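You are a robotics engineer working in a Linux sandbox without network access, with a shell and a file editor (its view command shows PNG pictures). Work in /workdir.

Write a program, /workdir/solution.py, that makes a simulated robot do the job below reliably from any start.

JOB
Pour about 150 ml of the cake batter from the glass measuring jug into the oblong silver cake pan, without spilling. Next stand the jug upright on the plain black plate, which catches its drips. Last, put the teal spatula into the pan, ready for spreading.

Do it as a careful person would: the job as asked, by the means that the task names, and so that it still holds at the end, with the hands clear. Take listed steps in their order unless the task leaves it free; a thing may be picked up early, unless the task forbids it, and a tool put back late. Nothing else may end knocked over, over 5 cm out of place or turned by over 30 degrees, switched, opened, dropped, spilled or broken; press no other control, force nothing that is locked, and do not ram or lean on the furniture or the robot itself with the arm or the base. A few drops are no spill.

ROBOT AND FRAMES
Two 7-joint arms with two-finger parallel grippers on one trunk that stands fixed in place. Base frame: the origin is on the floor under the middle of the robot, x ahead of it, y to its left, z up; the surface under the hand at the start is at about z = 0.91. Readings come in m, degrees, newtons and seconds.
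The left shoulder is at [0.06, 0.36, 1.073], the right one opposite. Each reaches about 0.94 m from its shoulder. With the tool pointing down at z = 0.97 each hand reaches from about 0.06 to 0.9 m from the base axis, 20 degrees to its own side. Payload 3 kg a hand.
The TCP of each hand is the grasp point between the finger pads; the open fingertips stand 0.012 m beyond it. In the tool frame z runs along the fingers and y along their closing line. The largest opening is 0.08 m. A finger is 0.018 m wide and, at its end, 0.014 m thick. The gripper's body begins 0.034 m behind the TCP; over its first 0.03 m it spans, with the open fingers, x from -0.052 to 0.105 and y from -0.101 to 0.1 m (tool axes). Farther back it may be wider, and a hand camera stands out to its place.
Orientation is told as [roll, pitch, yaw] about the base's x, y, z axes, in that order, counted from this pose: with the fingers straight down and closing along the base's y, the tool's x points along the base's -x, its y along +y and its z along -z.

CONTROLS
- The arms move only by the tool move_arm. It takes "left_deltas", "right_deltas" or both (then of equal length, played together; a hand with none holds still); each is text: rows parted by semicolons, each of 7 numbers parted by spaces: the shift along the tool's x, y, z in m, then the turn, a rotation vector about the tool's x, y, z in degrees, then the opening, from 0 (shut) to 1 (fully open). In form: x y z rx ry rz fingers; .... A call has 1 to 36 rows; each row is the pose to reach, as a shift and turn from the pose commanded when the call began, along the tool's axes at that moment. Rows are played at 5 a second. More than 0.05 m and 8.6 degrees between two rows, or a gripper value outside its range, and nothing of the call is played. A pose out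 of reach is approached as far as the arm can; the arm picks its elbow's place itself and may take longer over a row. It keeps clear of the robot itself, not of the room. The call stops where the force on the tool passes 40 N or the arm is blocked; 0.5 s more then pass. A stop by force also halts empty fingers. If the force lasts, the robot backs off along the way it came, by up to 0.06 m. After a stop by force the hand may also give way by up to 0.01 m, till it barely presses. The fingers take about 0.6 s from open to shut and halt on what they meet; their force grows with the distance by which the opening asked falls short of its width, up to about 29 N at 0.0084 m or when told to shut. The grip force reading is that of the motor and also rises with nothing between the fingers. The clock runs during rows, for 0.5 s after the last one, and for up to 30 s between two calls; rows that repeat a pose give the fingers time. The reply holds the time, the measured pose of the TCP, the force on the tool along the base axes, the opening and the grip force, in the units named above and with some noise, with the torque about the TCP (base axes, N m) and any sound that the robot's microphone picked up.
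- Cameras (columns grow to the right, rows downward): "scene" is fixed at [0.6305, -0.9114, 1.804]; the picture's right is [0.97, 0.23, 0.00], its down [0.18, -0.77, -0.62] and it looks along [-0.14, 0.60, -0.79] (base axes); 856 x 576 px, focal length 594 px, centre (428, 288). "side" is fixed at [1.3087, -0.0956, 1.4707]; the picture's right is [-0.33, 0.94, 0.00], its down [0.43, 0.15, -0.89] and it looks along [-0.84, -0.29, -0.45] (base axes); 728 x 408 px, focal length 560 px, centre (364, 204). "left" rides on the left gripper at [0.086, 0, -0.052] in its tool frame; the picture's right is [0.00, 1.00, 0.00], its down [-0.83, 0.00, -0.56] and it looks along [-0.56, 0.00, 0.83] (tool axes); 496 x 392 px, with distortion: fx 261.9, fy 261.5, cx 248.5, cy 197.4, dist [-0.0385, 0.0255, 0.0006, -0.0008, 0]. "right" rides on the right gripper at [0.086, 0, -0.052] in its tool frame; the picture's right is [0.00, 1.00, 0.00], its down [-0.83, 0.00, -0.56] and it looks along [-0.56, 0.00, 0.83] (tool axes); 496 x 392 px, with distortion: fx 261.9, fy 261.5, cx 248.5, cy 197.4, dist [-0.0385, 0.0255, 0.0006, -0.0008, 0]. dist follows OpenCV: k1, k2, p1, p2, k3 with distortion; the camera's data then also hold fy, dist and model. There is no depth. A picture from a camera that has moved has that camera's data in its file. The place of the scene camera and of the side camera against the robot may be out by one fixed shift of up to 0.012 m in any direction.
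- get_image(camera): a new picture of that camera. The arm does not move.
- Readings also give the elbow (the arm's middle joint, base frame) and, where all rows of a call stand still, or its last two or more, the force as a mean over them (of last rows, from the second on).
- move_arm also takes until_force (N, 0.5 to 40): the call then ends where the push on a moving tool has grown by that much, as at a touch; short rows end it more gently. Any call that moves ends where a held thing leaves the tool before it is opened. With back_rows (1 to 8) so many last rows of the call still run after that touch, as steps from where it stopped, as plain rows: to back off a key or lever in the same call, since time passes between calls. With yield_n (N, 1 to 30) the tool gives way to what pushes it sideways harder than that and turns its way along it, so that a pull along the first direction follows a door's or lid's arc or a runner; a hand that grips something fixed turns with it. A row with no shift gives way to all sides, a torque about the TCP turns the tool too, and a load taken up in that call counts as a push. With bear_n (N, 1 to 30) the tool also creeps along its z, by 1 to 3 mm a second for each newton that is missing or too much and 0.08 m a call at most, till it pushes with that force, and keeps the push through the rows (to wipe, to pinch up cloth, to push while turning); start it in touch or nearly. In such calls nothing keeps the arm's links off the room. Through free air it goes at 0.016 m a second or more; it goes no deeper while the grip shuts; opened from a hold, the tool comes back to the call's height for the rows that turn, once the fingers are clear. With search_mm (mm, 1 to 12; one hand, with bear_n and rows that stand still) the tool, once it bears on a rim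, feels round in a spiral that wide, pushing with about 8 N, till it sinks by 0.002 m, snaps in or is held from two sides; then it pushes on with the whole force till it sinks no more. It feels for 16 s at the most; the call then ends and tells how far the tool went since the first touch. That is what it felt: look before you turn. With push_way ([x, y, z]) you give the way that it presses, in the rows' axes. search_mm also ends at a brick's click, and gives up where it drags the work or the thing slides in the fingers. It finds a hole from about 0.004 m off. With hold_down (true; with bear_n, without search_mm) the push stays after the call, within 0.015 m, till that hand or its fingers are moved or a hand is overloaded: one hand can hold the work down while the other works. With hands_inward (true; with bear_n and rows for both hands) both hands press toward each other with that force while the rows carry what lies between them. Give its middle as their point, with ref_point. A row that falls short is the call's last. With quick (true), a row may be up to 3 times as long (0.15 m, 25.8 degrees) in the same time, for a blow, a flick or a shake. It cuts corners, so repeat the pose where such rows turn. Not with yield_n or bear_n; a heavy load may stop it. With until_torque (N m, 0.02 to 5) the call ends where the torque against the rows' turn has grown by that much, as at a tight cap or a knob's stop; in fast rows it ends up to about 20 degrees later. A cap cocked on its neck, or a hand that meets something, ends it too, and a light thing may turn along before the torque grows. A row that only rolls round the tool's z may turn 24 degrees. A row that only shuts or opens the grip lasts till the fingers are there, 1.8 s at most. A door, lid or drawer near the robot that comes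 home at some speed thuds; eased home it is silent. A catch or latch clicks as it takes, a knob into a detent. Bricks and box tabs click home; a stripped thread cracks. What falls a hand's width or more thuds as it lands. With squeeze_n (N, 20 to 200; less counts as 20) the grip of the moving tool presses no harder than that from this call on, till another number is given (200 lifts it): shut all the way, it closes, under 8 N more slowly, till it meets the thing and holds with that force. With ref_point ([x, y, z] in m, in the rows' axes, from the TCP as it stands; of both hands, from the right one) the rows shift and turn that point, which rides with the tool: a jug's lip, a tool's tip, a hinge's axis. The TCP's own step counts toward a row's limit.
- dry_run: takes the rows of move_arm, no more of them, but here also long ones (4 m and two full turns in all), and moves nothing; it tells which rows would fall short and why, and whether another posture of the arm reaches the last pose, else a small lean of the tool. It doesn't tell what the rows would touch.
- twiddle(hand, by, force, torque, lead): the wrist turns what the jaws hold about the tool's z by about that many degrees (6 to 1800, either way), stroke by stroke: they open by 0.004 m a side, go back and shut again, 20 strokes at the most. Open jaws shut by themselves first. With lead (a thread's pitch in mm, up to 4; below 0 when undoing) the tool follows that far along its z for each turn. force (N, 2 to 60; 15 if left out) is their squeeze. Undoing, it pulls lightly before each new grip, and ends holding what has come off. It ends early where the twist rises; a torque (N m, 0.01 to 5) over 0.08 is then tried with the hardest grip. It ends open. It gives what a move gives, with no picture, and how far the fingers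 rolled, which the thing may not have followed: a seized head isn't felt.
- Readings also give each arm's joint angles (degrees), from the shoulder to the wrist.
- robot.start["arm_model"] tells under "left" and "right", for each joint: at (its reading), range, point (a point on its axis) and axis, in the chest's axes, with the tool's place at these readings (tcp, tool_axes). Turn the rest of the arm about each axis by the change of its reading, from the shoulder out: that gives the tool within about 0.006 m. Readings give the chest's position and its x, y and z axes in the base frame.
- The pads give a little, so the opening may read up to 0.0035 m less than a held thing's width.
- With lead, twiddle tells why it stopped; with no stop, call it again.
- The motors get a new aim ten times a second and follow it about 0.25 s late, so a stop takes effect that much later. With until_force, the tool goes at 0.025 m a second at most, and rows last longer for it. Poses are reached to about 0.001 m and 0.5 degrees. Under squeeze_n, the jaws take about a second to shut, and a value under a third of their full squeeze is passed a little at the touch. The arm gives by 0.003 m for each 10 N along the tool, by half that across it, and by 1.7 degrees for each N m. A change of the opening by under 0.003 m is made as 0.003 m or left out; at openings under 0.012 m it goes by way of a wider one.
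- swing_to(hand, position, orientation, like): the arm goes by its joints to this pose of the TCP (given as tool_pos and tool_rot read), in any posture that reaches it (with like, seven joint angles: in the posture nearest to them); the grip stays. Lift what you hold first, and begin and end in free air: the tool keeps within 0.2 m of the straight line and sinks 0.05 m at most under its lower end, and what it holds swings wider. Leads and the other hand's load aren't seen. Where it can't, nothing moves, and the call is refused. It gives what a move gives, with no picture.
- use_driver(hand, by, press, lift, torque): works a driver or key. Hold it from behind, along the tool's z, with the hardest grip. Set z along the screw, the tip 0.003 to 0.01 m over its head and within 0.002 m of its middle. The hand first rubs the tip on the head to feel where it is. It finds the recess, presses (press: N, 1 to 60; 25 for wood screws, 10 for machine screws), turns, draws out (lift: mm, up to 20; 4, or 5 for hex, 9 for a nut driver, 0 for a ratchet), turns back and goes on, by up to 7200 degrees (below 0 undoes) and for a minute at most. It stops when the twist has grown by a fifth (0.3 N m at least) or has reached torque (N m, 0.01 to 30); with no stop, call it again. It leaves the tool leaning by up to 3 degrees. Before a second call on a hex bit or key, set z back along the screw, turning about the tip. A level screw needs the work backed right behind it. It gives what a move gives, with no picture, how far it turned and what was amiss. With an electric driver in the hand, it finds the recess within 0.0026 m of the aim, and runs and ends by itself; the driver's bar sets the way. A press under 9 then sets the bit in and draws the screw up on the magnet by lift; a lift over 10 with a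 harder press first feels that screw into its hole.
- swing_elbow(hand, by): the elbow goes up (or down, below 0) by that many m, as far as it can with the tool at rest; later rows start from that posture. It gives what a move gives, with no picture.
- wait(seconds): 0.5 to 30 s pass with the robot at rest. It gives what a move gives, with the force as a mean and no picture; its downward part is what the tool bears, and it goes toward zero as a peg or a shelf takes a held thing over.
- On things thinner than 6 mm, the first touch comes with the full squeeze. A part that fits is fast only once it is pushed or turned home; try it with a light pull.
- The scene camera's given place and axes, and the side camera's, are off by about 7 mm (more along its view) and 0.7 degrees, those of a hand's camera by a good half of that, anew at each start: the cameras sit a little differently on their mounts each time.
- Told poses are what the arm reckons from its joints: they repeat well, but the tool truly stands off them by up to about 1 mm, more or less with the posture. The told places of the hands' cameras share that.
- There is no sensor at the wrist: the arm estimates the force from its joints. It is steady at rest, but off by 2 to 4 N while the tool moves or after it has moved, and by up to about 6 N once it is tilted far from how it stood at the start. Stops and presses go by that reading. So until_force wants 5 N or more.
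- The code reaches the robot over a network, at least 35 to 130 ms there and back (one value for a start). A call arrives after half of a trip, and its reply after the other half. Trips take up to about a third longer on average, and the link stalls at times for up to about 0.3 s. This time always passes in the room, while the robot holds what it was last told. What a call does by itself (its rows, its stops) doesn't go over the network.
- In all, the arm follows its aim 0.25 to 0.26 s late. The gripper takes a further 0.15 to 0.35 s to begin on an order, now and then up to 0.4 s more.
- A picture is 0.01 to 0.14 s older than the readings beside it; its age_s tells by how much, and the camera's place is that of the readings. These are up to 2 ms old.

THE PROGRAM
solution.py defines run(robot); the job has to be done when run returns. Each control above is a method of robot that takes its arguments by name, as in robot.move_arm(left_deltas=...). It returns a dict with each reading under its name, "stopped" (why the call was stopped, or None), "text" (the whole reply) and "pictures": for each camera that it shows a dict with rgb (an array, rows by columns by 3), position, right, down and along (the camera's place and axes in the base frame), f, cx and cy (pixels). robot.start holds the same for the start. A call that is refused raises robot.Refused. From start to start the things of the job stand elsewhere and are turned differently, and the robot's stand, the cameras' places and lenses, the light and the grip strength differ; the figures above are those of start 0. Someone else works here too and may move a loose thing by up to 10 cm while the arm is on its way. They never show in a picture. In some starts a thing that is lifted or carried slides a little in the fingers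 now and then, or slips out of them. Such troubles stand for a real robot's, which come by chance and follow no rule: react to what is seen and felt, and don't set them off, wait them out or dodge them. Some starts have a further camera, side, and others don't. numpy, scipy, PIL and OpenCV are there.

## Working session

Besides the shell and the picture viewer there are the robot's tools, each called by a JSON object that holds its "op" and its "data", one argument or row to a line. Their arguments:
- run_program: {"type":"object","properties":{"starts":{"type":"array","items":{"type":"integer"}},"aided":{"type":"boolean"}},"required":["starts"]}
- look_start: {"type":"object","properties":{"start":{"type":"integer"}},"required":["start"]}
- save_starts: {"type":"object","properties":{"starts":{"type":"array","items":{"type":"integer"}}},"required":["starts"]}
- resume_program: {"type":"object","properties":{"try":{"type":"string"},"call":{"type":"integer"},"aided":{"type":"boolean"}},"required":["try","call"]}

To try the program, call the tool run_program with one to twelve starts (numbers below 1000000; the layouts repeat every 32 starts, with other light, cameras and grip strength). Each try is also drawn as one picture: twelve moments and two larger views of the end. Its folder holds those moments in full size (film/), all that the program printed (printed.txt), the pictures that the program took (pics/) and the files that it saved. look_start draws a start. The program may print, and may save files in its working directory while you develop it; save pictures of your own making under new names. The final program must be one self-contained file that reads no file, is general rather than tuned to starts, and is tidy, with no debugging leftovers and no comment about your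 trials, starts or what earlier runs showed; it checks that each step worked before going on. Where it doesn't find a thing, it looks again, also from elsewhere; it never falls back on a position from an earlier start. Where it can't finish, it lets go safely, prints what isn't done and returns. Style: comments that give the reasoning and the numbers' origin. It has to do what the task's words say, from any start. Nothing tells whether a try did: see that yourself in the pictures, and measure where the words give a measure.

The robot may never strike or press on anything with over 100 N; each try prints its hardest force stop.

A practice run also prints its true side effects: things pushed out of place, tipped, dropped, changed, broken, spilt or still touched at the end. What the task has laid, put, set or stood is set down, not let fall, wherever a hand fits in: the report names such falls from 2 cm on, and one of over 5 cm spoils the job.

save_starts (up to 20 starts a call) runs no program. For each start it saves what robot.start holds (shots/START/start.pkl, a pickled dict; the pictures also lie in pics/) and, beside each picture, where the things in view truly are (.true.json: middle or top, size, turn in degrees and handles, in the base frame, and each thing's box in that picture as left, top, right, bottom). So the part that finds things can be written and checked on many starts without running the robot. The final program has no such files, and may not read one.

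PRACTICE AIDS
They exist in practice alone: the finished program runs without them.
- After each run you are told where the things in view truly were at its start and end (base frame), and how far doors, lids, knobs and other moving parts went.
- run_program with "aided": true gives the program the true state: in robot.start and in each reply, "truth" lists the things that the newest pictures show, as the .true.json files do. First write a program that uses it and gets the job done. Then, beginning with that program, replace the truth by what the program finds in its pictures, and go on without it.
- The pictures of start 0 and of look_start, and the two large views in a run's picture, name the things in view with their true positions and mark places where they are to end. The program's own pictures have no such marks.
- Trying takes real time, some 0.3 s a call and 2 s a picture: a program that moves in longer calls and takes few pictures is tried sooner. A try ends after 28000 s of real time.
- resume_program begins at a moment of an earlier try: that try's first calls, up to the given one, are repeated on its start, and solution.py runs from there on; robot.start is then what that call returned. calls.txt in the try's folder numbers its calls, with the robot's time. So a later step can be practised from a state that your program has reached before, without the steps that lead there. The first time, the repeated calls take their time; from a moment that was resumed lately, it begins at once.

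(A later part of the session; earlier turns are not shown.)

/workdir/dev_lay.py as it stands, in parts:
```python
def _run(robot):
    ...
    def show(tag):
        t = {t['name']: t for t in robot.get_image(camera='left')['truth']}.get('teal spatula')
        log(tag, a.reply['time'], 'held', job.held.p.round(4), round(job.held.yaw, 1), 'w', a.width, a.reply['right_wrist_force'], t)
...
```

{"op": "resume_program", "data": {
  "try": "046_start92",
  "call": 211,
  "aided": true
}}

```text
start 92: the program ran to its end; ended at 257 s after 12 calls; force stops 1, the hardest at 40 N; side effects: none; picture: runs/047_start92/film.png
truly, at the start (base frame, m): glass measuring jug middle [0.553, -0.423, 0.965], turned 15.0 degrees; oblong cake pan middle [0.615, -0.132, 0.953], turned 93.0 degrees; side plate middle [0.823, -0.493, 0.92], turned 173.0 degrees; teal spatula middle [0.367, -0.394, 0.915], turned 89.0 degrees; hand mixer speed slider middle [0.405, -0.642, 1.065], slid to 0.0 (shut 0.0, open 0.012); beater eject button middle [0.374, -0.645, 1.064], slid to -0.0 (shut 0.0, open 0.004); hand mixer middle [0.37, -0.654, 0.985], turned 95.0 degrees; stand mixer whisk middle [0.69, -0.847, 1.314], turned to 0.0 degrees (shut 0.0, open 360.0); measuring spoon middle [0.466, -0.728, 0.929], turned -65.0 degrees
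truly, at the end (base frame, m): glass measuring jug middle [0.808, -0.503, 0.971], turned 24.0 degrees; oblong cake pan middle [0.615, -0.132, 0.953], turned 93.0 degrees; side plate middle [0.823, -0.493, 0.92], turned 173.0 degrees; teal spatula middle [0.618, -0.14, 0.933], turned 160.0 degrees; milk pan middle [0.689, 0.165, 0.973], turned -135.0 degrees
truly, parts that move: hand mixer speed slider slides from 0 (shut) to 12 (open) mm: 0 at the start, 0 to 0 on the way, 0 at the end; beater eject button slides from 0 (shut) to 4 (open) mm: -0 at the start, -0 to -0 on the way, -0 at the end; stand mixer whisk turns from 0 (shut) to 360 (open) degrees: 0 at the start, 0 to 0 on the way, 0 at the end; far left burner knob turns from 0 (shut) to 200 (open) degrees: 0 at the start, 0 to 0 on the way, 0 at the end; far right burner knob turns from 0 (shut) to 200 (open) degrees: 0 at the start, 0 to 0 on the way, 0 at the end; top peninsula drawer slides from 0 (shut) to 475 (open) mm: 0 at the start, 0 to 0 on the way, 0 at the end; second peninsula drawer slides from 0 (shut) to 475 (open) mm: 0 at the start, 0 to 0 on the way, 0 at the end
```

```bash
cd /workdir; cp final.py solution.py; cut -c1-300 runs/047_start92/log.txt
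```

```text
start 243.2 held [ 0.6167 -0.1397  1.0454] 160.1 w 0.013 [0.1, -1.0, -1.4] {'name': 'teal spatula', 'centre': [0.618, -0.14, 1.044], 'size': [0.311, 0.058, 0.011], 'yaw': 160.0, 'tilt': 1, 'foot_top_z': [1.037, 1.051]}
goal [ 0.61850712 -0.14159788  0.933     ] 160.0
low 245.2 held [ 0.6166 -0.1397  0.9588] 160.1 w 0.013 [0.4, -0.4, 0.1] {'name': 'teal spatula', 'centre': [0.618, -0.14, 0.957], 'size': [0.311, 0.058, 0.011], 'yaw': 160.0, 'tilt': 1, 'foot_top_z': [0.95, 0.964]}
  touch 1.7 [-0.9, -0.2, 1.0]
touched 249.3 held [ 0.6162 -0.1401  0.9351] 160.1 w 0.0134 [0.0, 0.5, -0.1] {'name': 'teal spatula', 'centre': [0.617, -0.14, 0.934], 'size': [0.311, 0.058, 0.011], 'yaw': 160.0, 'tilt': 1, 'foot_top_z': [0.927, 0.941]}
open 251.6 held [ 0.6162 -0.14    0.9351] 160.1 w 0.0294 [0.0, 0.5, 0.5] {'name': 'teal spatula', 'centre': [0.618, -0.14, 0.933], 'size': [0.311, 0.058, 0.011], 'yaw': 160.0, 'tilt': 1, 'foot_top_z': [0.927, 0.94]}
out 253.3 held [ 0.6164 -0.1398  0.9952] 160.1 w 0.0294 [-1.0, -0.4, 1.5] {'name': 'teal spatula', 'centre': [0.618, -0.14, 0.933], 'size': [0.311, 0.058, 0.011], 'yaw': 160.0, 'tilt': 1, 'foot_top_z': [0.927, 0.94]}
later 253.3 held [ 0.6164 -0.1398  0.9952] 160.1 w 0.0294 [-1.0, -0.4, 1.5] {'name': 'teal spatula', 'centre': [0.618, -0.14, 0.933], 'size': [0.311, 0.058, 0.011], 'yaw': 160.0, 'tilt': 1, 'foot_top_z': [0.927, 0.94]}
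```

```bash
cd /workdir; cmp solution.py final_046.py && echo same
```

```text
same
```

{"op": "run_program", "data": {
  "starts": [114,123,125,96,98,101,105,107,110,112]
}}

```text
start 114: the program ran to its end; ended at 193 s after 173 calls; force stops 0; side effects: none; picture: runs/048_start114/film.png
truly, at the start (base frame, m): glass measuring jug middle [0.576, -0.456, 0.965], turned -46.0 degrees; oblong cake pan middle [0.615, -0.132, 0.953], turned 93.0 degrees; side plate middle [0.853, -0.438, 0.92], turned 129.0 degrees; teal spatula middle [0.364, -0.308, 0.915], turned 87.0 degrees; hand mixer speed slider middle [0.405, -0.643, 1.065], slid to 0.0 (shut 0.0, open 0.012); beater eject button middle [0.374, -0.645, 1.064], slid to -0.0 (shut 0.0, open 0.004); hand mixer middle [0.37, -0.654, 0.985], turned 94.0 degrees
truly, at the end (base frame, m): glass measuring jug middle [0.836, -0.447, 0.971], turned 28.0 degrees; oblong cake pan middle [0.615, -0.132, 0.953], turned 93.0 degrees; side plate middle [0.853, -0.438, 0.92], turned 129.0 degrees; teal spatula middle [0.617, -0.141, 0.933], turned 160.0 degrees; far left burner knob middle [0.485, 0.369, 0.926], turned to 0.0 degrees (shut 0.0, open 200.0); far right burner knob middle [0.583, 0.369, 0.926], turned to 0.0 degrees (shut 0.0, open 200.0)
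truly, parts that move: hand mixer speed slider slides from 0 (shut) to 12 (open) mm: 0 at the start, 0 to 0 on the way, 0 at the end; beater eject button slides from 0 (shut) to 4 (open) mm: -0 at the start, -0 to -0 on the way, -0 at the end; far left burner knob turns from 0 (shut) to 200 (open) degrees: 0 at the start, 0 to 0 on the way, 0 at the end; far right burner knob turns from 0 (shut) to 200 (open) degrees: 0 at the start, 0 to 0 on the way, 0 at the end; stand mixer whisk turns from 0 (shut) to 360 (open) degrees: 0 at the start, 0 to 0 on the way, 0 at the end; top peninsula drawer slides from 0 (shut) to 475 (open) mm: 0 at the start, 0 to 0 on the way, 0 at the end; second peninsula drawer slides from 0 (shut) to 475 (open) mm: 0 at the start, 0 to 0 on the way, 0 at the end; oven temperature dial turns from 0 (shut) to 260 (open) degrees: 0 at the start, 0 to 0 on the way, 0 at the end
Poured 152 ml.
All done.

start 123: the program ran to its end; ended at 199 s after 170 calls; force stops 1, the hardest at 40 N; side effects: none; picture: runs/048_start123/film.png
truly, at the start (base frame, m): glass measuring jug middle [0.503, -0.446, 0.965], turned 72.0 degrees; oblong cake pan middle [0.615, -0.132, 0.953], turned 93.0 degrees; side plate middle [0.853, -0.425, 0.92], turned -100.0 degrees; teal spatula middle [0.364, -0.214, 0.915], turned -90.0 degrees; hand mixer speed slider middle [0.405, -0.643, 1.065], slid to 0.0 (shut 0.0, open 0.012); beater eject button middle [0.374, -0.645, 1.064], slid to -0.0 (shut 0.0, open 0.004); hand mixer middle [0.37, -0.654, 0.985], turned 94.0 degrees; measuring spoon middle [0.466, -0.729, 0.929], turned -65.0 degrees
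truly, at the end (base frame, m): glass measuring jug middle [0.838, -0.433, 0.971], turned 29.0 degrees; oblong cake pan middle [0.616, -0.132, 0.953], turned 93.0 degrees; side plate middle [0.853, -0.425, 0.92], turned -100.0 degrees; teal spatula middle [0.618, -0.119, 0.933], turned -152.0 degrees; far left burner knob middle [0.485, 0.369, 0.926], turned to 0.0 degrees (shut 0.0, open 200.0); far right burner knob middle [0.583, 0.369, 0.926], turned to 0.0 degrees (shut 0.0, open 200.0)
truly, parts that move: hand mixer speed slider slides from 0 (shut) to 12 (open) mm: 0 at the start, 0 to 0 on the way, 0 at the end; beater eject button slides from 0 (shut) to 4 (open) mm: -0 at the start, -0 to -0 on the way, -0 at the end; far left burner knob turns from 0 (shut) to 200 (open) degrees: 0 at the start, 0 to 0 on the way, 0 at the end; far right burner knob turns from 0 (shut) to 200 (open) degrees: 0 at the start, 0 to 0 on the way, 0 at the end; top peninsula drawer slides from 0 (shut) to 475 (open) mm: 0 at the start, 0 to 0 on the way, 0 at the end; oven temperature dial turns from 0 (shut) to 260 (open) degrees: 0 at the start, 0 to 0 on the way, 0 at the end; second peninsula drawer slides from 0 (shut) to 475 (open) mm: 0 at the start, 0 to 0 on the way, 0 at the end
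Poured 150 ml.
All done.

start 125: the program ran to its end; ended at 248 s after 237 calls; force stops 0; side effects: none; picture: runs/048_start125/film.png
truly, at the start (base frame, m): glass measuring jug middle [0.61, -0.418, 0.965], turned 90.0 degrees; oblong cake pan middle [0.665, -0.082, 0.953], turned 93.0 degrees; side plate middle [0.853, -0.409, 0.92], turned -125.0 degrees; teal spatula middle [0.417, -0.345, 0.915], turned 89.0 degrees; beater eject button middle [0.424, -0.595, 1.064], slid to -0.0 (shut 0.0, open 0.004); hand mixer speed slider middle [0.455, -0.593, 1.065], slid to 0.0 (shut 0.0, open 0.012); hand mixer middle [0.42, -0.604, 0.985], turned 94.0 degrees; milk pan middle [0.74, 0.215, 0.973], turned -135.0 degrees
truly, at the end (base frame, m): glass measuring jug middle [0.84, -0.417, 0.971], turned 30.0 degrees; oblong cake pan middle [0.665, -0.082, 0.953], turned 93.0 degrees; side plate middle [0.853, -0.409, 0.92], turned -125.0 degrees; teal spatula middle [0.667, -0.091, 0.933], turned 160.0 degrees; far left burner knob middle [0.535, 0.419, 0.926], turned to 0.0 degrees (shut 0.0, open 200.0)
truly, parts that move: beater eject button slides from 0 (shut) to 4 (open) mm: -0 at the start, -0 to -0 on the way, -0 at the end; hand mixer speed slider slides from 0 (shut) to 12 (open) mm: 0 at the start, 0 to 0 on the way, 0 at the end; far left burner knob turns from 0 (shut) to 200 (open) degrees: 0 at the start, 0 to 0 on the way, 0 at the end; stand mixer whisk turns from 0 (shut) to 360 (open) degrees: 0 at the start, 0 to 0 on the way, 0 at the end; top peninsula drawer slides from 0 (shut) to 475 (open) mm: 0 at the start, 0 to 0 on the way, 0 at the end; second peninsula drawer slides from 0 (shut) to 475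 (open) mm: 0 at the start, 0 to 0 on the way, 0 at the end
Trouble: the jug has slid too far in the fingers.
Poured 153 ml.
All done.

start 96: the program ran to its end; ended at 153 s after 145 calls; force stops 0; side effects: none; picture: runs/048_start96/film.png
truly, at the start (base frame, m): glass measuring jug middle [0.545, -0.444, 0.965], turned -96.0 degrees; oblong cake pan middle [0.615, -0.182, 0.953], turned 93.0 degrees; side plate middle [0.738, -0.484, 0.92], turned -96.0 degrees; teal spatula middle [0.367, -0.444, 0.915], turned 89.0 degrees; hand mixer speed slider middle [0.405, -0.692, 1.065], slid to 0.0 (shut 0.0, open 0.012); beater eject button middle [0.374, -0.695, 1.064], slid to -0.0 (shut 0.0, open 0.004); hand mixer middle [0.37, -0.704, 0.985], turned 95.0 degrees
truly, at the end (base frame, m): glass measuring jug middle [0.723, -0.492, 0.971], turned 24.0 degrees; oblong cake pan middle [0.615, -0.182, 0.953], turned 93.0 degrees; side plate middle [0.738, -0.484, 0.92], turned -96.0 degrees; teal spatula middle [0.616, -0.188, 0.933], turned 161.0 degrees; far left burner knob middle [0.485, 0.319, 0.926], turned to 0.0 degrees (shut 0.0, open 200.0); far right burner knob middle [0.583, 0.319, 0.926], turned to 0.0 degrees (shut 0.0, open 200.0)
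truly, parts that move: hand mixer speed slider slides from 0 (shut) to 12 (open) mm: 0 at the start, 0 to 0 on the way, 0 at the end; beater eject button slides from 0 (shut) to 4 (open) mm: -0 at the start, -0 to -0 on the way, -0 at the end; far left burner knob turns from 0 (shut) to 200 (open) degrees: 0 at the start, 0 to 0 on the way, 0 at the end; far right burner knob turns from 0 (shut) to 200 (open) degrees: 0 at the start, 0 to 0 on the way, 0 at the end; top peninsula drawer slides from 0 (shut) to 475 (open) mm: 0 at the start, 0 to 0 on the way, 0 at the end; second peninsula drawer slides from 0 (shut) to 475 (open) mm: 0 at the start, 0 to 0 on the way, 0 at the end; oven temperature dial turns from 0 (shut) to 260 (open) degrees: 0 at the start, 0 to 0 on the way, 0 at the end; stand mixer whisk turns from 0 (shut) to 360 (open) degrees: 0 at the start, 0 to 0 on the way, 0 at the end
Poured 148 ml.
All done.

start 98: the program ran to its end; ended at 183 s after 179 calls; force stops 0; side effects: none; picture: runs/048_start98/film.png
truly, at the start (base frame, m): glass measuring jug middle [0.719, -0.412, 0.965], turned 105.0 degrees; oblong cake pan middle [0.715, -0.082, 0.953], turned 93.0 degrees; side plate middle [0.953, -0.427, 0.92], turned -107.0 degrees; teal spatula middle [0.465, -0.331, 0.915], turned -90.0 degrees; beater eject button middle [0.474, -0.595, 1.064], slid to -0.0 (shut 0.0, open 0.004); hand mixer speed slider middle [0.505, -0.592, 1.065], slid to 0.0 (shut 0.0, open 0.012); hand mixer middle [0.47, -0.604, 0.985], turned 95.0 degrees; milk pan middle [0.789, 0.215, 0.973], turned -135.0 degrees
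truly, at the end (base frame, m): glass measuring jug middle [0.926, -0.435, 0.971], turned 29.0 degrees; oblong cake pan middle [0.715, -0.082, 0.953], turned 93.0 degrees; side plate middle [0.953, -0.427, 0.92], turned -107.0 degrees; teal spatula middle [0.714, -0.073, 0.933], turned -154.0 degrees
truly, parts that move: beater eject button slides from 0 (shut) to 4 (open) mm: -0 at the start, -0 to -0 on the way, -0 at the end; hand mixer speed slider slides from 0 (shut) to 12 (open) mm: 0 at the start, 0 to 0 on the way, 0 at the end; stand mixer whisk turns from 0 (shut) to 360 (open) degrees: 0 at the start, 0 to 0 on the way, 0 at the end; oven temperature dial turns from 0 (shut) to 260 (open) degrees: 0 at the start, 0 to 0 on the way, 0 at the end; top peninsula drawer slides from 0 (shut) to 475 (open) mm: 0 at the start, 0 to 0 on the way, 0 at the end; second peninsula drawer slides from 0 (shut) to 475 (open) mm: 0 at the start, 0 to 0 on the way, 0 at the end
Poured 150 ml.
All done.

start 101: the program ran to its end; ended at 159 s after 165 calls; force stops 0; side effects: none; picture: runs/048_start101/film.png
truly, at the start (base frame, m): glass measuring jug middle [0.594, -0.364, 0.965], turned -125.0 degrees; oblong cake pan middle [0.665, -0.082, 0.953], turned 93.0 degrees; side plate middle [0.868, -0.389, 0.92], turned -177.0 degrees; teal spatula middle [0.417, -0.344, 0.915], turned 89.0 degrees; beater eject button middle [0.424, -0.595, 1.064], slid to -0.0 (shut 0.0, open 0.004); hand mixer speed slider middle [0.455, -0.592, 1.065], slid to 0.0 (shut 0.0, open 0.012); hand mixer middle [0.42, -0.604, 0.985], turned 95.0 degrees; measuring spoon middle [0.516, -0.678, 0.929], turned -65.0 degrees; ornate teaspoon middle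 [0.505, -0.741, 0.931], turned -25.0 degrees; steel beater middle [0.505, -0.728, 0.942], turned 11.0 degrees; small measuring cup middle [0.338, -0.746, 0.931], turned 68.0 degrees; large measuring cup middle [0.624, -0.703, 0.942], turned 61.0 degrees; hand mixer cord middle [0.473, -0.783, 0.929]; leaf-patterned plate middle [0.586, -0.722, 0.922], turned 100.0 degrees
truly, at the end (base frame, m): glass measuring jug middle [0.854, -0.38, 0.971], turned -36.0 degrees; oblong cake pan middle [0.665, -0.082, 0.953], turned 93.0 degrees; side plate middle [0.868, -0.389, 0.92], turned -177.0 degrees; teal spatula middle [0.669, -0.091, 0.933], turned 160.0 degrees; far left burner knob middle [0.535, 0.419, 0.926], turned to 0.0 degrees (shut 0.0, open 200.0)
truly, parts that move: beater eject button slides from 0 (shut) to 4 (open) mm: -0 at the start, -0 to -0 on the way, -0 at the end; hand mixer speed slider slides from 0 (shut) to 12 (open) mm: 0 at the start, 0 to 0 on the way, 0 at the end; far left burner knob turns from 0 (shut) to 200 (open) degrees: 0 at the start, 0 to 0 on the way, 0 at the end; stand mixer whisk turns from 0 (shut) to 360 (open) degrees: 0 at the start, 0 to 0 on the way, 0 at the end; far right burner knob turns from 0 (shut) to 200 (open) degrees: 0 at the start, 0 to 0 on the way, 0 at the end; near right burner knob turns from 0 (shut) to 200 (open) degrees: 0 at the start, 0 to 0 on the way, 0 at the end; top peninsula drawer slides from 0 (shut) to 475 (open) mm: 0 at the start, 0 to 0 on the way, 0 at the end; second peninsula drawer slides from 0 (shut) to 475 (open) mm: 0 at the start, 0 to 0 on the way, 0 at the end
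Poured 149 ml.
All done.

start 105: the program ran to its end; ended at 167 s after 156 calls; force stops 0; side effects: none; picture: runs/048_start105/film.png
truly, at the start (base frame, m): glass measuring jug middle [0.596, -0.458, 0.965], turned 53.0 degrees; oblong cake pan middle [0.665, -0.182, 0.953], turned 93.0 degrees; side plate middle [0.877, -0.537, 0.92], turned 69.0 degrees; teal spatula middle [0.417, -0.445, 0.915], turned 89.0 degrees; beater eject button middle [0.424, -0.695, 1.064], slid to -0.0 (shut 0.0, open 0.004); hand mixer speed slider middle [0.455, -0.693, 1.065], slid to 0.0 (shut 0.0, open 0.012); milk pan middle [0.74, 0.115, 0.973], turned -135.0 degrees; hand mixer middle [0.42, -0.704, 0.985], turned 94.0 degrees
truly, at the end (base frame, m): glass measuring jug middle [0.861, -0.542, 0.971], turned 22.0 degrees; oblong cake pan middle [0.665, -0.182, 0.953], turned 93.0 degrees; side plate middle [0.877, -0.537, 0.92], turned 69.0 degrees; teal spatula middle [0.669, -0.19, 0.933], turned 160.0 degrees; far left burner knob middle [0.535, 0.319, 0.926], turned to 0.0 degrees (shut 0.0, open 200.0)
truly, parts that move: beater eject button slides from 0 (shut) to 4 (open) mm: -0 at the start, -0 to -0 on the way, -0 at the end; hand mixer speed slider slides from 0 (shut) to 12 (open) mm: 0 at the start, 0 to 0 on the way, 0 at the end; far left burner knob turns from 0 (shut) to 200 (open) degrees: 0 at the start, 0 to 0 on the way, 0 at the end; top peninsula drawer slides from 0 (shut) to 475 (open) mm: 0 at the start, 0 to 0 on the way, 0 at the end; stand mixer whisk turns from 0 (shut) to 360 (open) degrees: 0 at the start, 0 to 0 on the way, 0 at the end; second peninsula drawer slides from 0 (shut) to 475 (open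) mm: 0 at the start, 0 to 0 on the way, 0 at the end
Poured 149 ml.
All done.

start 107: the program ran to its end; ended at 168 s after 153 calls; force stops 0; side effects: none; picture: runs/048_start107/film.png
truly, at the start (base frame, m): glass measuring jug middle [0.509, -0.445, 0.965], turned 68.0 degrees; oblong cake pan middle [0.615, -0.132, 0.953], turned 93.0 degrees; side plate middle [0.771, -0.442, 0.92], turned 57.0 degrees; teal spatula middle [0.361, -0.384, 0.915], turned 84.0 degrees; beater eject button middle [0.374, -0.645, 1.064], slid to -0.0 (shut 0.0, open 0.004); hand mixer speed slider middle [0.405, -0.642, 1.065], slid to 0.0 (shut 0.0, open 0.012); hand mixer middle [0.37, -0.654, 0.985], turned 95.0 degrees; measuring spoon middle [0.466, -0.728, 0.929], turned -65.0 degrees; ornate teaspoon middle [0.455, -0.791, 0.931], turned -25.0 degrees
truly, at the end (base frame, m): glass measuring jug middle [0.755, -0.448, 0.971], turned 28.0 degrees; oblong cake pan middle [0.615, -0.132, 0.953], turned 93.0 degrees; side plate middle [0.771, -0.442, 0.92], turned 57.0 degrees; teal spatula middle [0.617, -0.145, 0.933], turned 160.0 degrees; far left burner knob middle [0.485, 0.369, 0.926], turned to 0.0 degrees (shut 0.0, open 200.0); far right burner knob middle [0.583, 0.369, 0.926], turned to 0.0 degrees (shut 0.0, open 200.0)
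truly, parts that move: beater eject button slides from 0 (shut) to 4 (open) mm: -0 at the start, -0 to -0 on the way, -0 at the end; hand mixer speed slider slides from 0 (shut) to 12 (open) mm: 0 at the start, 0 to 0 on the way, 0 at the end; far left burner knob turns from 0 (shut) to 200 (open) degrees: 0 at the start, 0 to 0 on the way, 0 at the end; far right burner knob turns from 0 (shut) to 200 (open) degrees: 0 at the start, 0 to 0 on the way, 0 at the end; stand mixer whisk turns from 0 (shut) to 360 (open) degrees: 0 at the start, 0 to 0 on the way, 0 at the end; top peninsula drawer slides from 0 (shut) to 475 (open) mm: 0 at the start, 0 to 0 on the way, 0 at the end; second peninsula drawer slides from 0 (shut) to 475 (open) mm: 0 at the start, 0 to 0 on the way, 0 at the end
Poured 149 ml.
All done.

start 110: the program ran to its end; ended at 162 s after 166 calls; force stops 0; side effects: none; picture: runs/048_start110/film.png
truly, at the start (base frame, m): glass measuring jug middle [0.603, -0.417, 0.965], turned -7.0 degrees; oblong cake pan middle [0.665, -0.132, 0.953], turned 93.0 degrees; side plate middle [0.885, -0.451, 0.92], turned -135.0 degrees; teal spatula middle [0.417, -0.394, 0.915], turned 89.0 degrees; beater eject button middle [0.424, -0.645, 1.064], slid to -0.0 (shut 0.0, open 0.004); hand mixer speed slider middle [0.455, -0.642, 1.065], slid to 0.0 (shut 0.0, open 0.012); hand mixer middle [0.42, -0.654, 0.985], turned 95.0 degrees
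truly, at the end (base frame, m): glass measuring jug middle [0.869, -0.457, 0.971], turned 28.0 degrees; oblong cake pan middle [0.665, -0.132, 0.953], turned 93.0 degrees; side plate middle [0.885, -0.451, 0.92], turned -135.0 degrees; teal spatula middle [0.666, -0.146, 0.933], turned 155.0 degrees; far left burner knob middle [0.535, 0.369, 0.926], turned to 0.0 degrees (shut 0.0, open 200.0)
truly, parts that move: beater eject button slides from 0 (shut) to 4 (open) mm: -0 at the start, -0 to -0 on the way, -0 at the end; hand mixer speed slider slides from 0 (shut) to 12 (open) mm: 0 at the start, 0 to 0 on the way, 0 at the end; far left burner knob turns from 0 (shut) to 200 (open) degrees: 0 at the start, 0 to 0 on the way, 0 at the end; stand mixer whisk turns from 0 (shut) to 360 (open) degrees: 0 at the start, 0 to 0 on the way, 0 at the end; oven temperature dial turns from 0 (shut) to 260 (open) degrees: 0 at the start, 0 to 0 on the way, 0 at the end; top peninsula drawer slides from 0 (shut) to 475 (open) mm: 0 at the start, 0 to 0 on the way, 0 at the end; second peninsula drawer slides from 0 (shut) to 475 (open) mm: 0 at the start, 0 to 0 on the way, 0 at the end
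Poured 151 ml.
All done.

start 112: the program ran to its end; ended at 216 s after 206 calls; force stops 0; side effects: spatula was dropped, not set down; teal spatula was let fall 7 cm into its place; picture: runs/048_start112/film.png
truly, at the start (base frame, m): glass measuring jug middle [0.624, -0.506, 0.965], turned -94.0 degrees; oblong cake pan middle [0.715, -0.182, 0.953], turned 93.0 degrees; side plate middle [0.874, -0.508, 0.92], turned 118.0 degrees; teal spatula middle [0.467, -0.444, 0.915], turned 89.0 degrees; beater eject button middle [0.474, -0.695, 1.064], slid to -0.0 (shut 0.0, open 0.004); hand mixer speed slider middle [0.505, -0.692, 1.065], slid to 0.0 (shut 0.0, open 0.012); hand mixer middle [0.47, -0.704, 0.985], turned 95.0 degrees
truly, at the end (base frame, m): glass measuring jug middle [0.857, -0.517, 0.971], turned 23.0 degrees; oblong cake pan middle [0.715, -0.182, 0.953], turned 93.0 degrees; side plate middle [0.874, -0.508, 0.92], turned 118.0 degrees; teal spatula middle [0.719, -0.179, 0.933], turned 160.0 degrees; far left burner knob middle [0.585, 0.319, 0.926], turned to 0.0 degrees (shut 0.0, open 200.0)
truly, parts that move: beater eject button slides from 0 (shut) to 4 (open) mm: -0 at the start, -0 to -0 on the way, -0 at the end; hand mixer speed slider slides from 0 (shut) to 12 (open) mm: 0 at the start, 0 to 0 on the way, 0 at the end; far left burner knob turns from 0 (shut) to 200 (open) degrees: 0 at the start, 0 to 0 on the way, 0 at the end; top peninsula drawer slides from 0 (shut) to 475 (open) mm: 0 at the start, 0 to 0 on the way, 0 at the end; second peninsula drawer slides from 0 (shut) to 475 (open) mm: 0 at the start, 0 to 0 on the way, 0 at the end; oven temperature dial turns from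 0 (shut) to 260 (open) degrees: 0 at the start, 0 to 0 on the way, 0 at the end; stand mixer whisk turns from 0 (shut) to 360 (open) degrees: 0 at the start, 0 to 0 on the way, 0 at the end
Poured 147 ml.
Trouble: the spatula has slipped out of the fingers.
All done.
```

```bash
cd /workdir; for s in 112 123; do grep -v dry_run runs/048_start$s/calls.txt | tail -62 | tr '\n' ';' | sed 's/move_arm/m/g; s/get_image/i/g'; echo; ls runs/048_start$s/pics | grep png | sort -n | tail -18| tr '\n' ' '; echo; done
```

```text
117 109.0 s i;118 110.6 s i;119 114.8 s m;120 115.7 s m;121 118.7 s m;122 120.2 s m;123 121.4 s m;129 125.1 s m;130 125.2 s i;134 128.7 s m;135 128.8 s i;137 132.3 s m;138 132.4 s i;140 136.8 s m;141 136.9 s i;143 138.6 s m;144 138.7 s i;145 141.7 s m;146 142.9 s m;147 143.0 s i;148 144.4 s m;149 146.9 s m;150 147.7 s m;151 149.9 s m;153 152.4 s m;154 154.2 s m;155 157.6 s m;156 157.7 s i;157 160.1 s m;158 163.3 s m;159 165.4 s m;160 167.2 s m;161 168.8 s m;165 170.9 s m;166 171.0 s i;171 175.5 s m;172 175.6 s i;176 179.4 s m;177 179.5 s i;180 181.3 s m;181 181.4 s i;182 184.2 s m;183 185.4 s m;184 186.8 s m;185 189.0 s m;186 190.3 s m;187 191.1 s m;188 193.1 s m;190 195.9 s m;191 197.5 s m;192 198.9 s m;193 199.0 s i;194 201.9 s m;195 204.9 s m;196 206.3 s m;197 207.1 s m;198 209.1 s m;199 210.7 s m;200 212.9 s m;201 214.1 s m;205 216.3 s m;206 216.4 s i;
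127_right.png 129_right.png 130_right.png 134_right.png 135_right.png 149_right.png 155_right.png 158_right.png 162_right.png 165_right.png 168_right.png 179_left.png 190_right.png 197_right.png 202_right.png 206_right.png 220_left.png 234_right.png 
95 86.5 s i;96 88.4 s m;97 90.0 s wait;98 90.0 s i;99 92.3 s m;100 94.9 s m;101 95.0 s i;102 100.0 s m;103 100.1 s i;104 104.0 s m;105 104.1 s i;106 105.8 s i;108 107.9 s m;109 108.0 s i;110 109.7 s i;111 113.3 s m;112 114.1 s m;113 116.5 s m;114 118.1 s m;115 119.3 s m;120 123.1 s m;121 123.2 s i;123 126.4 s m;124 126.5 s i;126 130.5 s m;127 130.6 s i;129 135.0 s m;130 135.1 s i;132 136.8 s m;133 136.8 s i;134 142.0 s m;135 144.2 s m;136 147.0 s m;137 147.8 s m;138 152.4 s m;139 154.4 s m;141 157.5 s m;142 157.6 s i;144 161.9 s m;145 162.0 s i;147 163.7 s m;148 163.8 s i;149 166.7 s m;150 167.9 s m;151 168.0 s i;152 169.5 s m;153 171.8 s m;154 172.6 s m;155 174.8 s m;157 177.2 s m;158 179.0 s m;159 182.0 s m;160 182.1 s i;161 185.0 s m;162 188.2 s m;163 189.0 s m;164 191.2 s m;165 192.8 s m;166 195.0 s m;167 196.2 s m;169 198.4 s m;170 198.5 s i;
112_left.png 115_right.png 119_right.png 121_right.png 122_right.png 126_right.png 127_right.png 140_right.png 144_right.png 147_right.png 151_right.png 154_right.png 165_right.png 169_right.png 172_right.png 175_right.png 186_left.png 197_right.png 
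```

View /workdir/runs/048_start112/film.png

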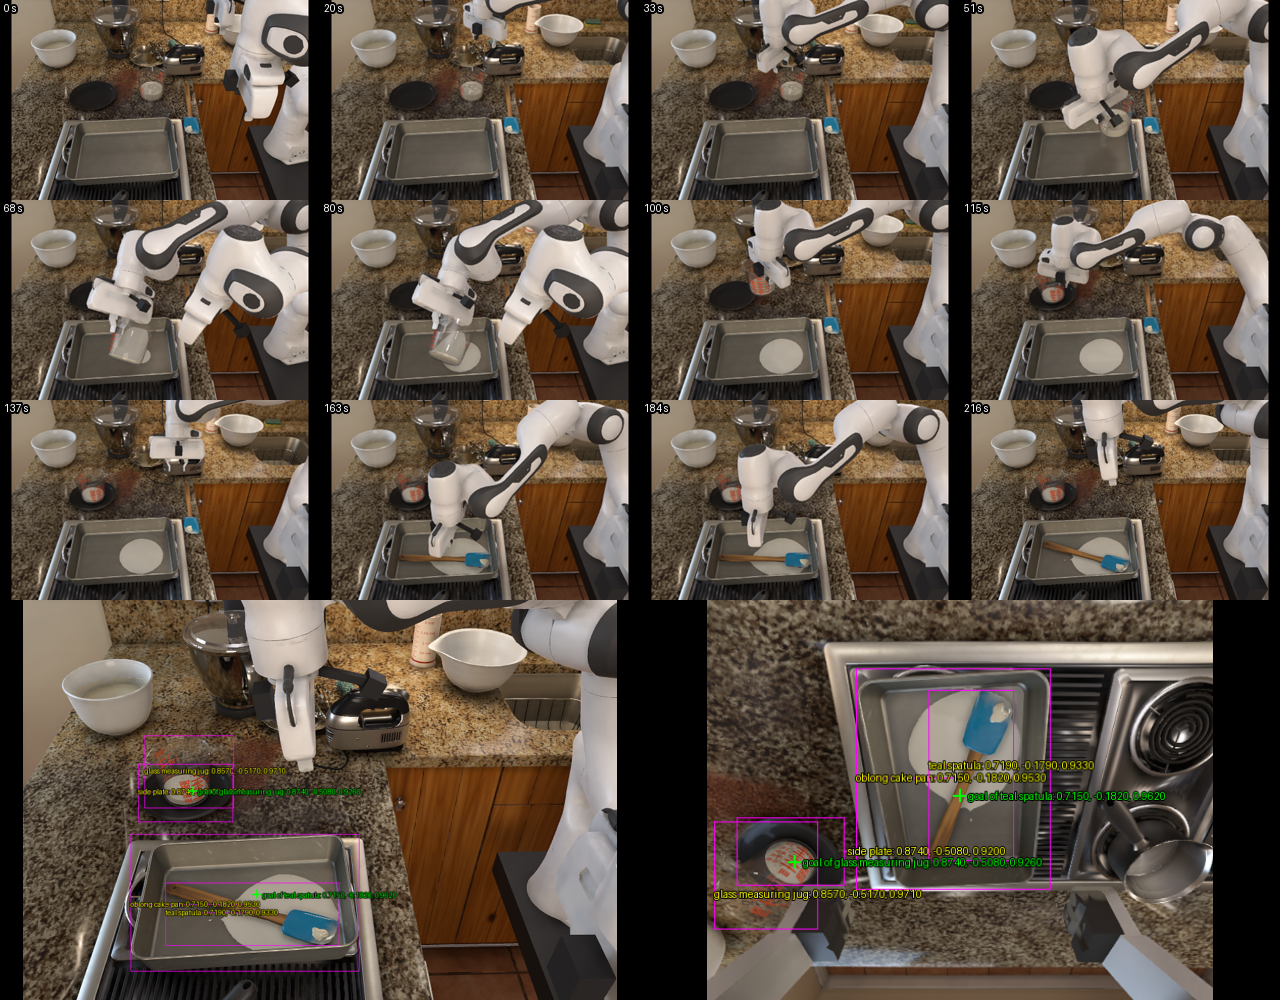

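```bash
cd /workdir && cmp solution.py final_046.py && echo same && ls runs | tail -25 && echo && cat runs/048_start112/printed.txt && sed -n '140,205p' runs/048_start112/calls.txt | cut -c1-200
```

```text
same
043_start81
044_start74
045_start29
045_start74
046_start84
046_start85
046_start86
046_start87
046_start88
046_start89
046_start90
046_start92
046_start94
046_start95
047_start92
048_start101
048_start105
048_start107
048_start110
048_start112
048_start114
048_start123
048_start125
048_start96
048_start98

Poured 147 ml.
Trouble: the spatula has slipped out of the fingers.
All done.
140 136.8 s move_arm
141 136.9 s get_image
142 137.0 s dry_run
143 138.6 s move_arm
144 138.7 s get_image
145 141.7 s move_arm
146 142.9 s move_arm
147 143.0 s get_image
148 144.4 s move_arm
149 146.9 s move_arm
150 147.7 s move_arm
151 149.9 s move_arm
152 150.0 s dry_run
153 152.4 s move_arm
154 154.2 s move_arm
155 157.6 s move_arm
156 157.7 s get_image
157 160.1 s move_arm
158 163.3 s move_arm
159 165.4 s move_arm
160 167.2 s move_arm
161 168.8 s move_arm
162 168.9 s dry_run
163 169.0 s dry_run
164 169.1 s dry_run
165 170.9 s move_arm
166 171.0 s get_image
167 172.8 s dry_run
168 172.9 s dry_run
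169 173.0 s dry_run
170 173.1 s dry_run
171 175.5 s move_arm
172 175.6 s get_image
173 176.4 s dry_run
174 176.5 s dry_run
175 176.6 s dry_run
176 179.4 s move_arm
177 179.5 s get_image
178 179.6 s dry_run
179 179.7 s dry_run
180 181.3 s move_arm
181 181.4 s get_image
182 184.2 s move_arm
183 185.4 s move_arm
184 186.8 s move_arm
185 189.0 s move_arm
186 190.3 s move_arm
187 191.1 s move_arm
188 193.1 s move_arm
189 193.2 s dry_run
190 195.9 s move_arm
191 197.5 s move_arm
192 198.9 s move_arm
193 199.0 s get_image
194 201.9 s move_arm
195 204.9 s move_arm
196 206.3 s move_arm
197 207.1 s move_arm
198 209.1 s move_arm
199 210.7 s move_arm
200 212.9 s move_arm
201 214.1 s move_arm
202 214.2 s dry_run
203 214.3 s dry_run
204 214.3 s dry_run
205 216.3 s move_arm
```

```bash
cd /workdir && cat runs/048_start123/printed.txt && ls runs/048_start123 && sed -n '125,175p' runs/048_start123/calls.txt | cut -c1-220; wc -l solution.py; ls src
```

```text
Poured 150 ml.
All done.
calls.txt
film
film.png
pics
printed.txt
solution.py
125 128.5 s dry_run
126 130.5 s move_arm
127 130.6 s get_image
128 131.4 s dry_run
129 135.0 s move_arm
130 135.1 s get_image
131 135.2 s dry_run
132 136.8 s move_arm
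133 136.8 s get_image
134 142.0 s move_arm
135 144.2 s move_arm
136 147.0 s move_arm
137 147.8 s move_arm
138 152.4 s move_arm
139 154.4 s move_arm
140 154.5 s dry_run
141 157.5 s move_arm
142 157.6 s get_image
143 158.4 s dry_run
144 161.9 s move_arm
145 162.0 s get_image
146 162.1 s dry_run
147 163.7 s move_arm
148 163.8 s get_image
149 166.7 s move_arm
150 167.9 s move_arm
151 168.0 s get_image
152 169.5 s move_arm
153 171.8 s move_arm
154 172.6 s move_arm
155 174.8 s move_arm
156 174.8 s dry_run
157 177.2 s move_arm
158 179.0 s move_arm
159 182.0 s move_arm
160 182.1 s get_image
161 185.0 s move_arm
162 188.2 s move_arm
163 189.0 s move_arm
164 191.2 s move_arm
165 192.8 s move_arm
166 195.0 s move_arm
167 196.2 s move_arm
168 196.2 s dry_run
169 198.4 s move_arm
170 198.5 s get_image
1374 solution.py
a_head.py
b_view.py
c_jug.py
d_things.py
e_arm.py
f_job.py
```

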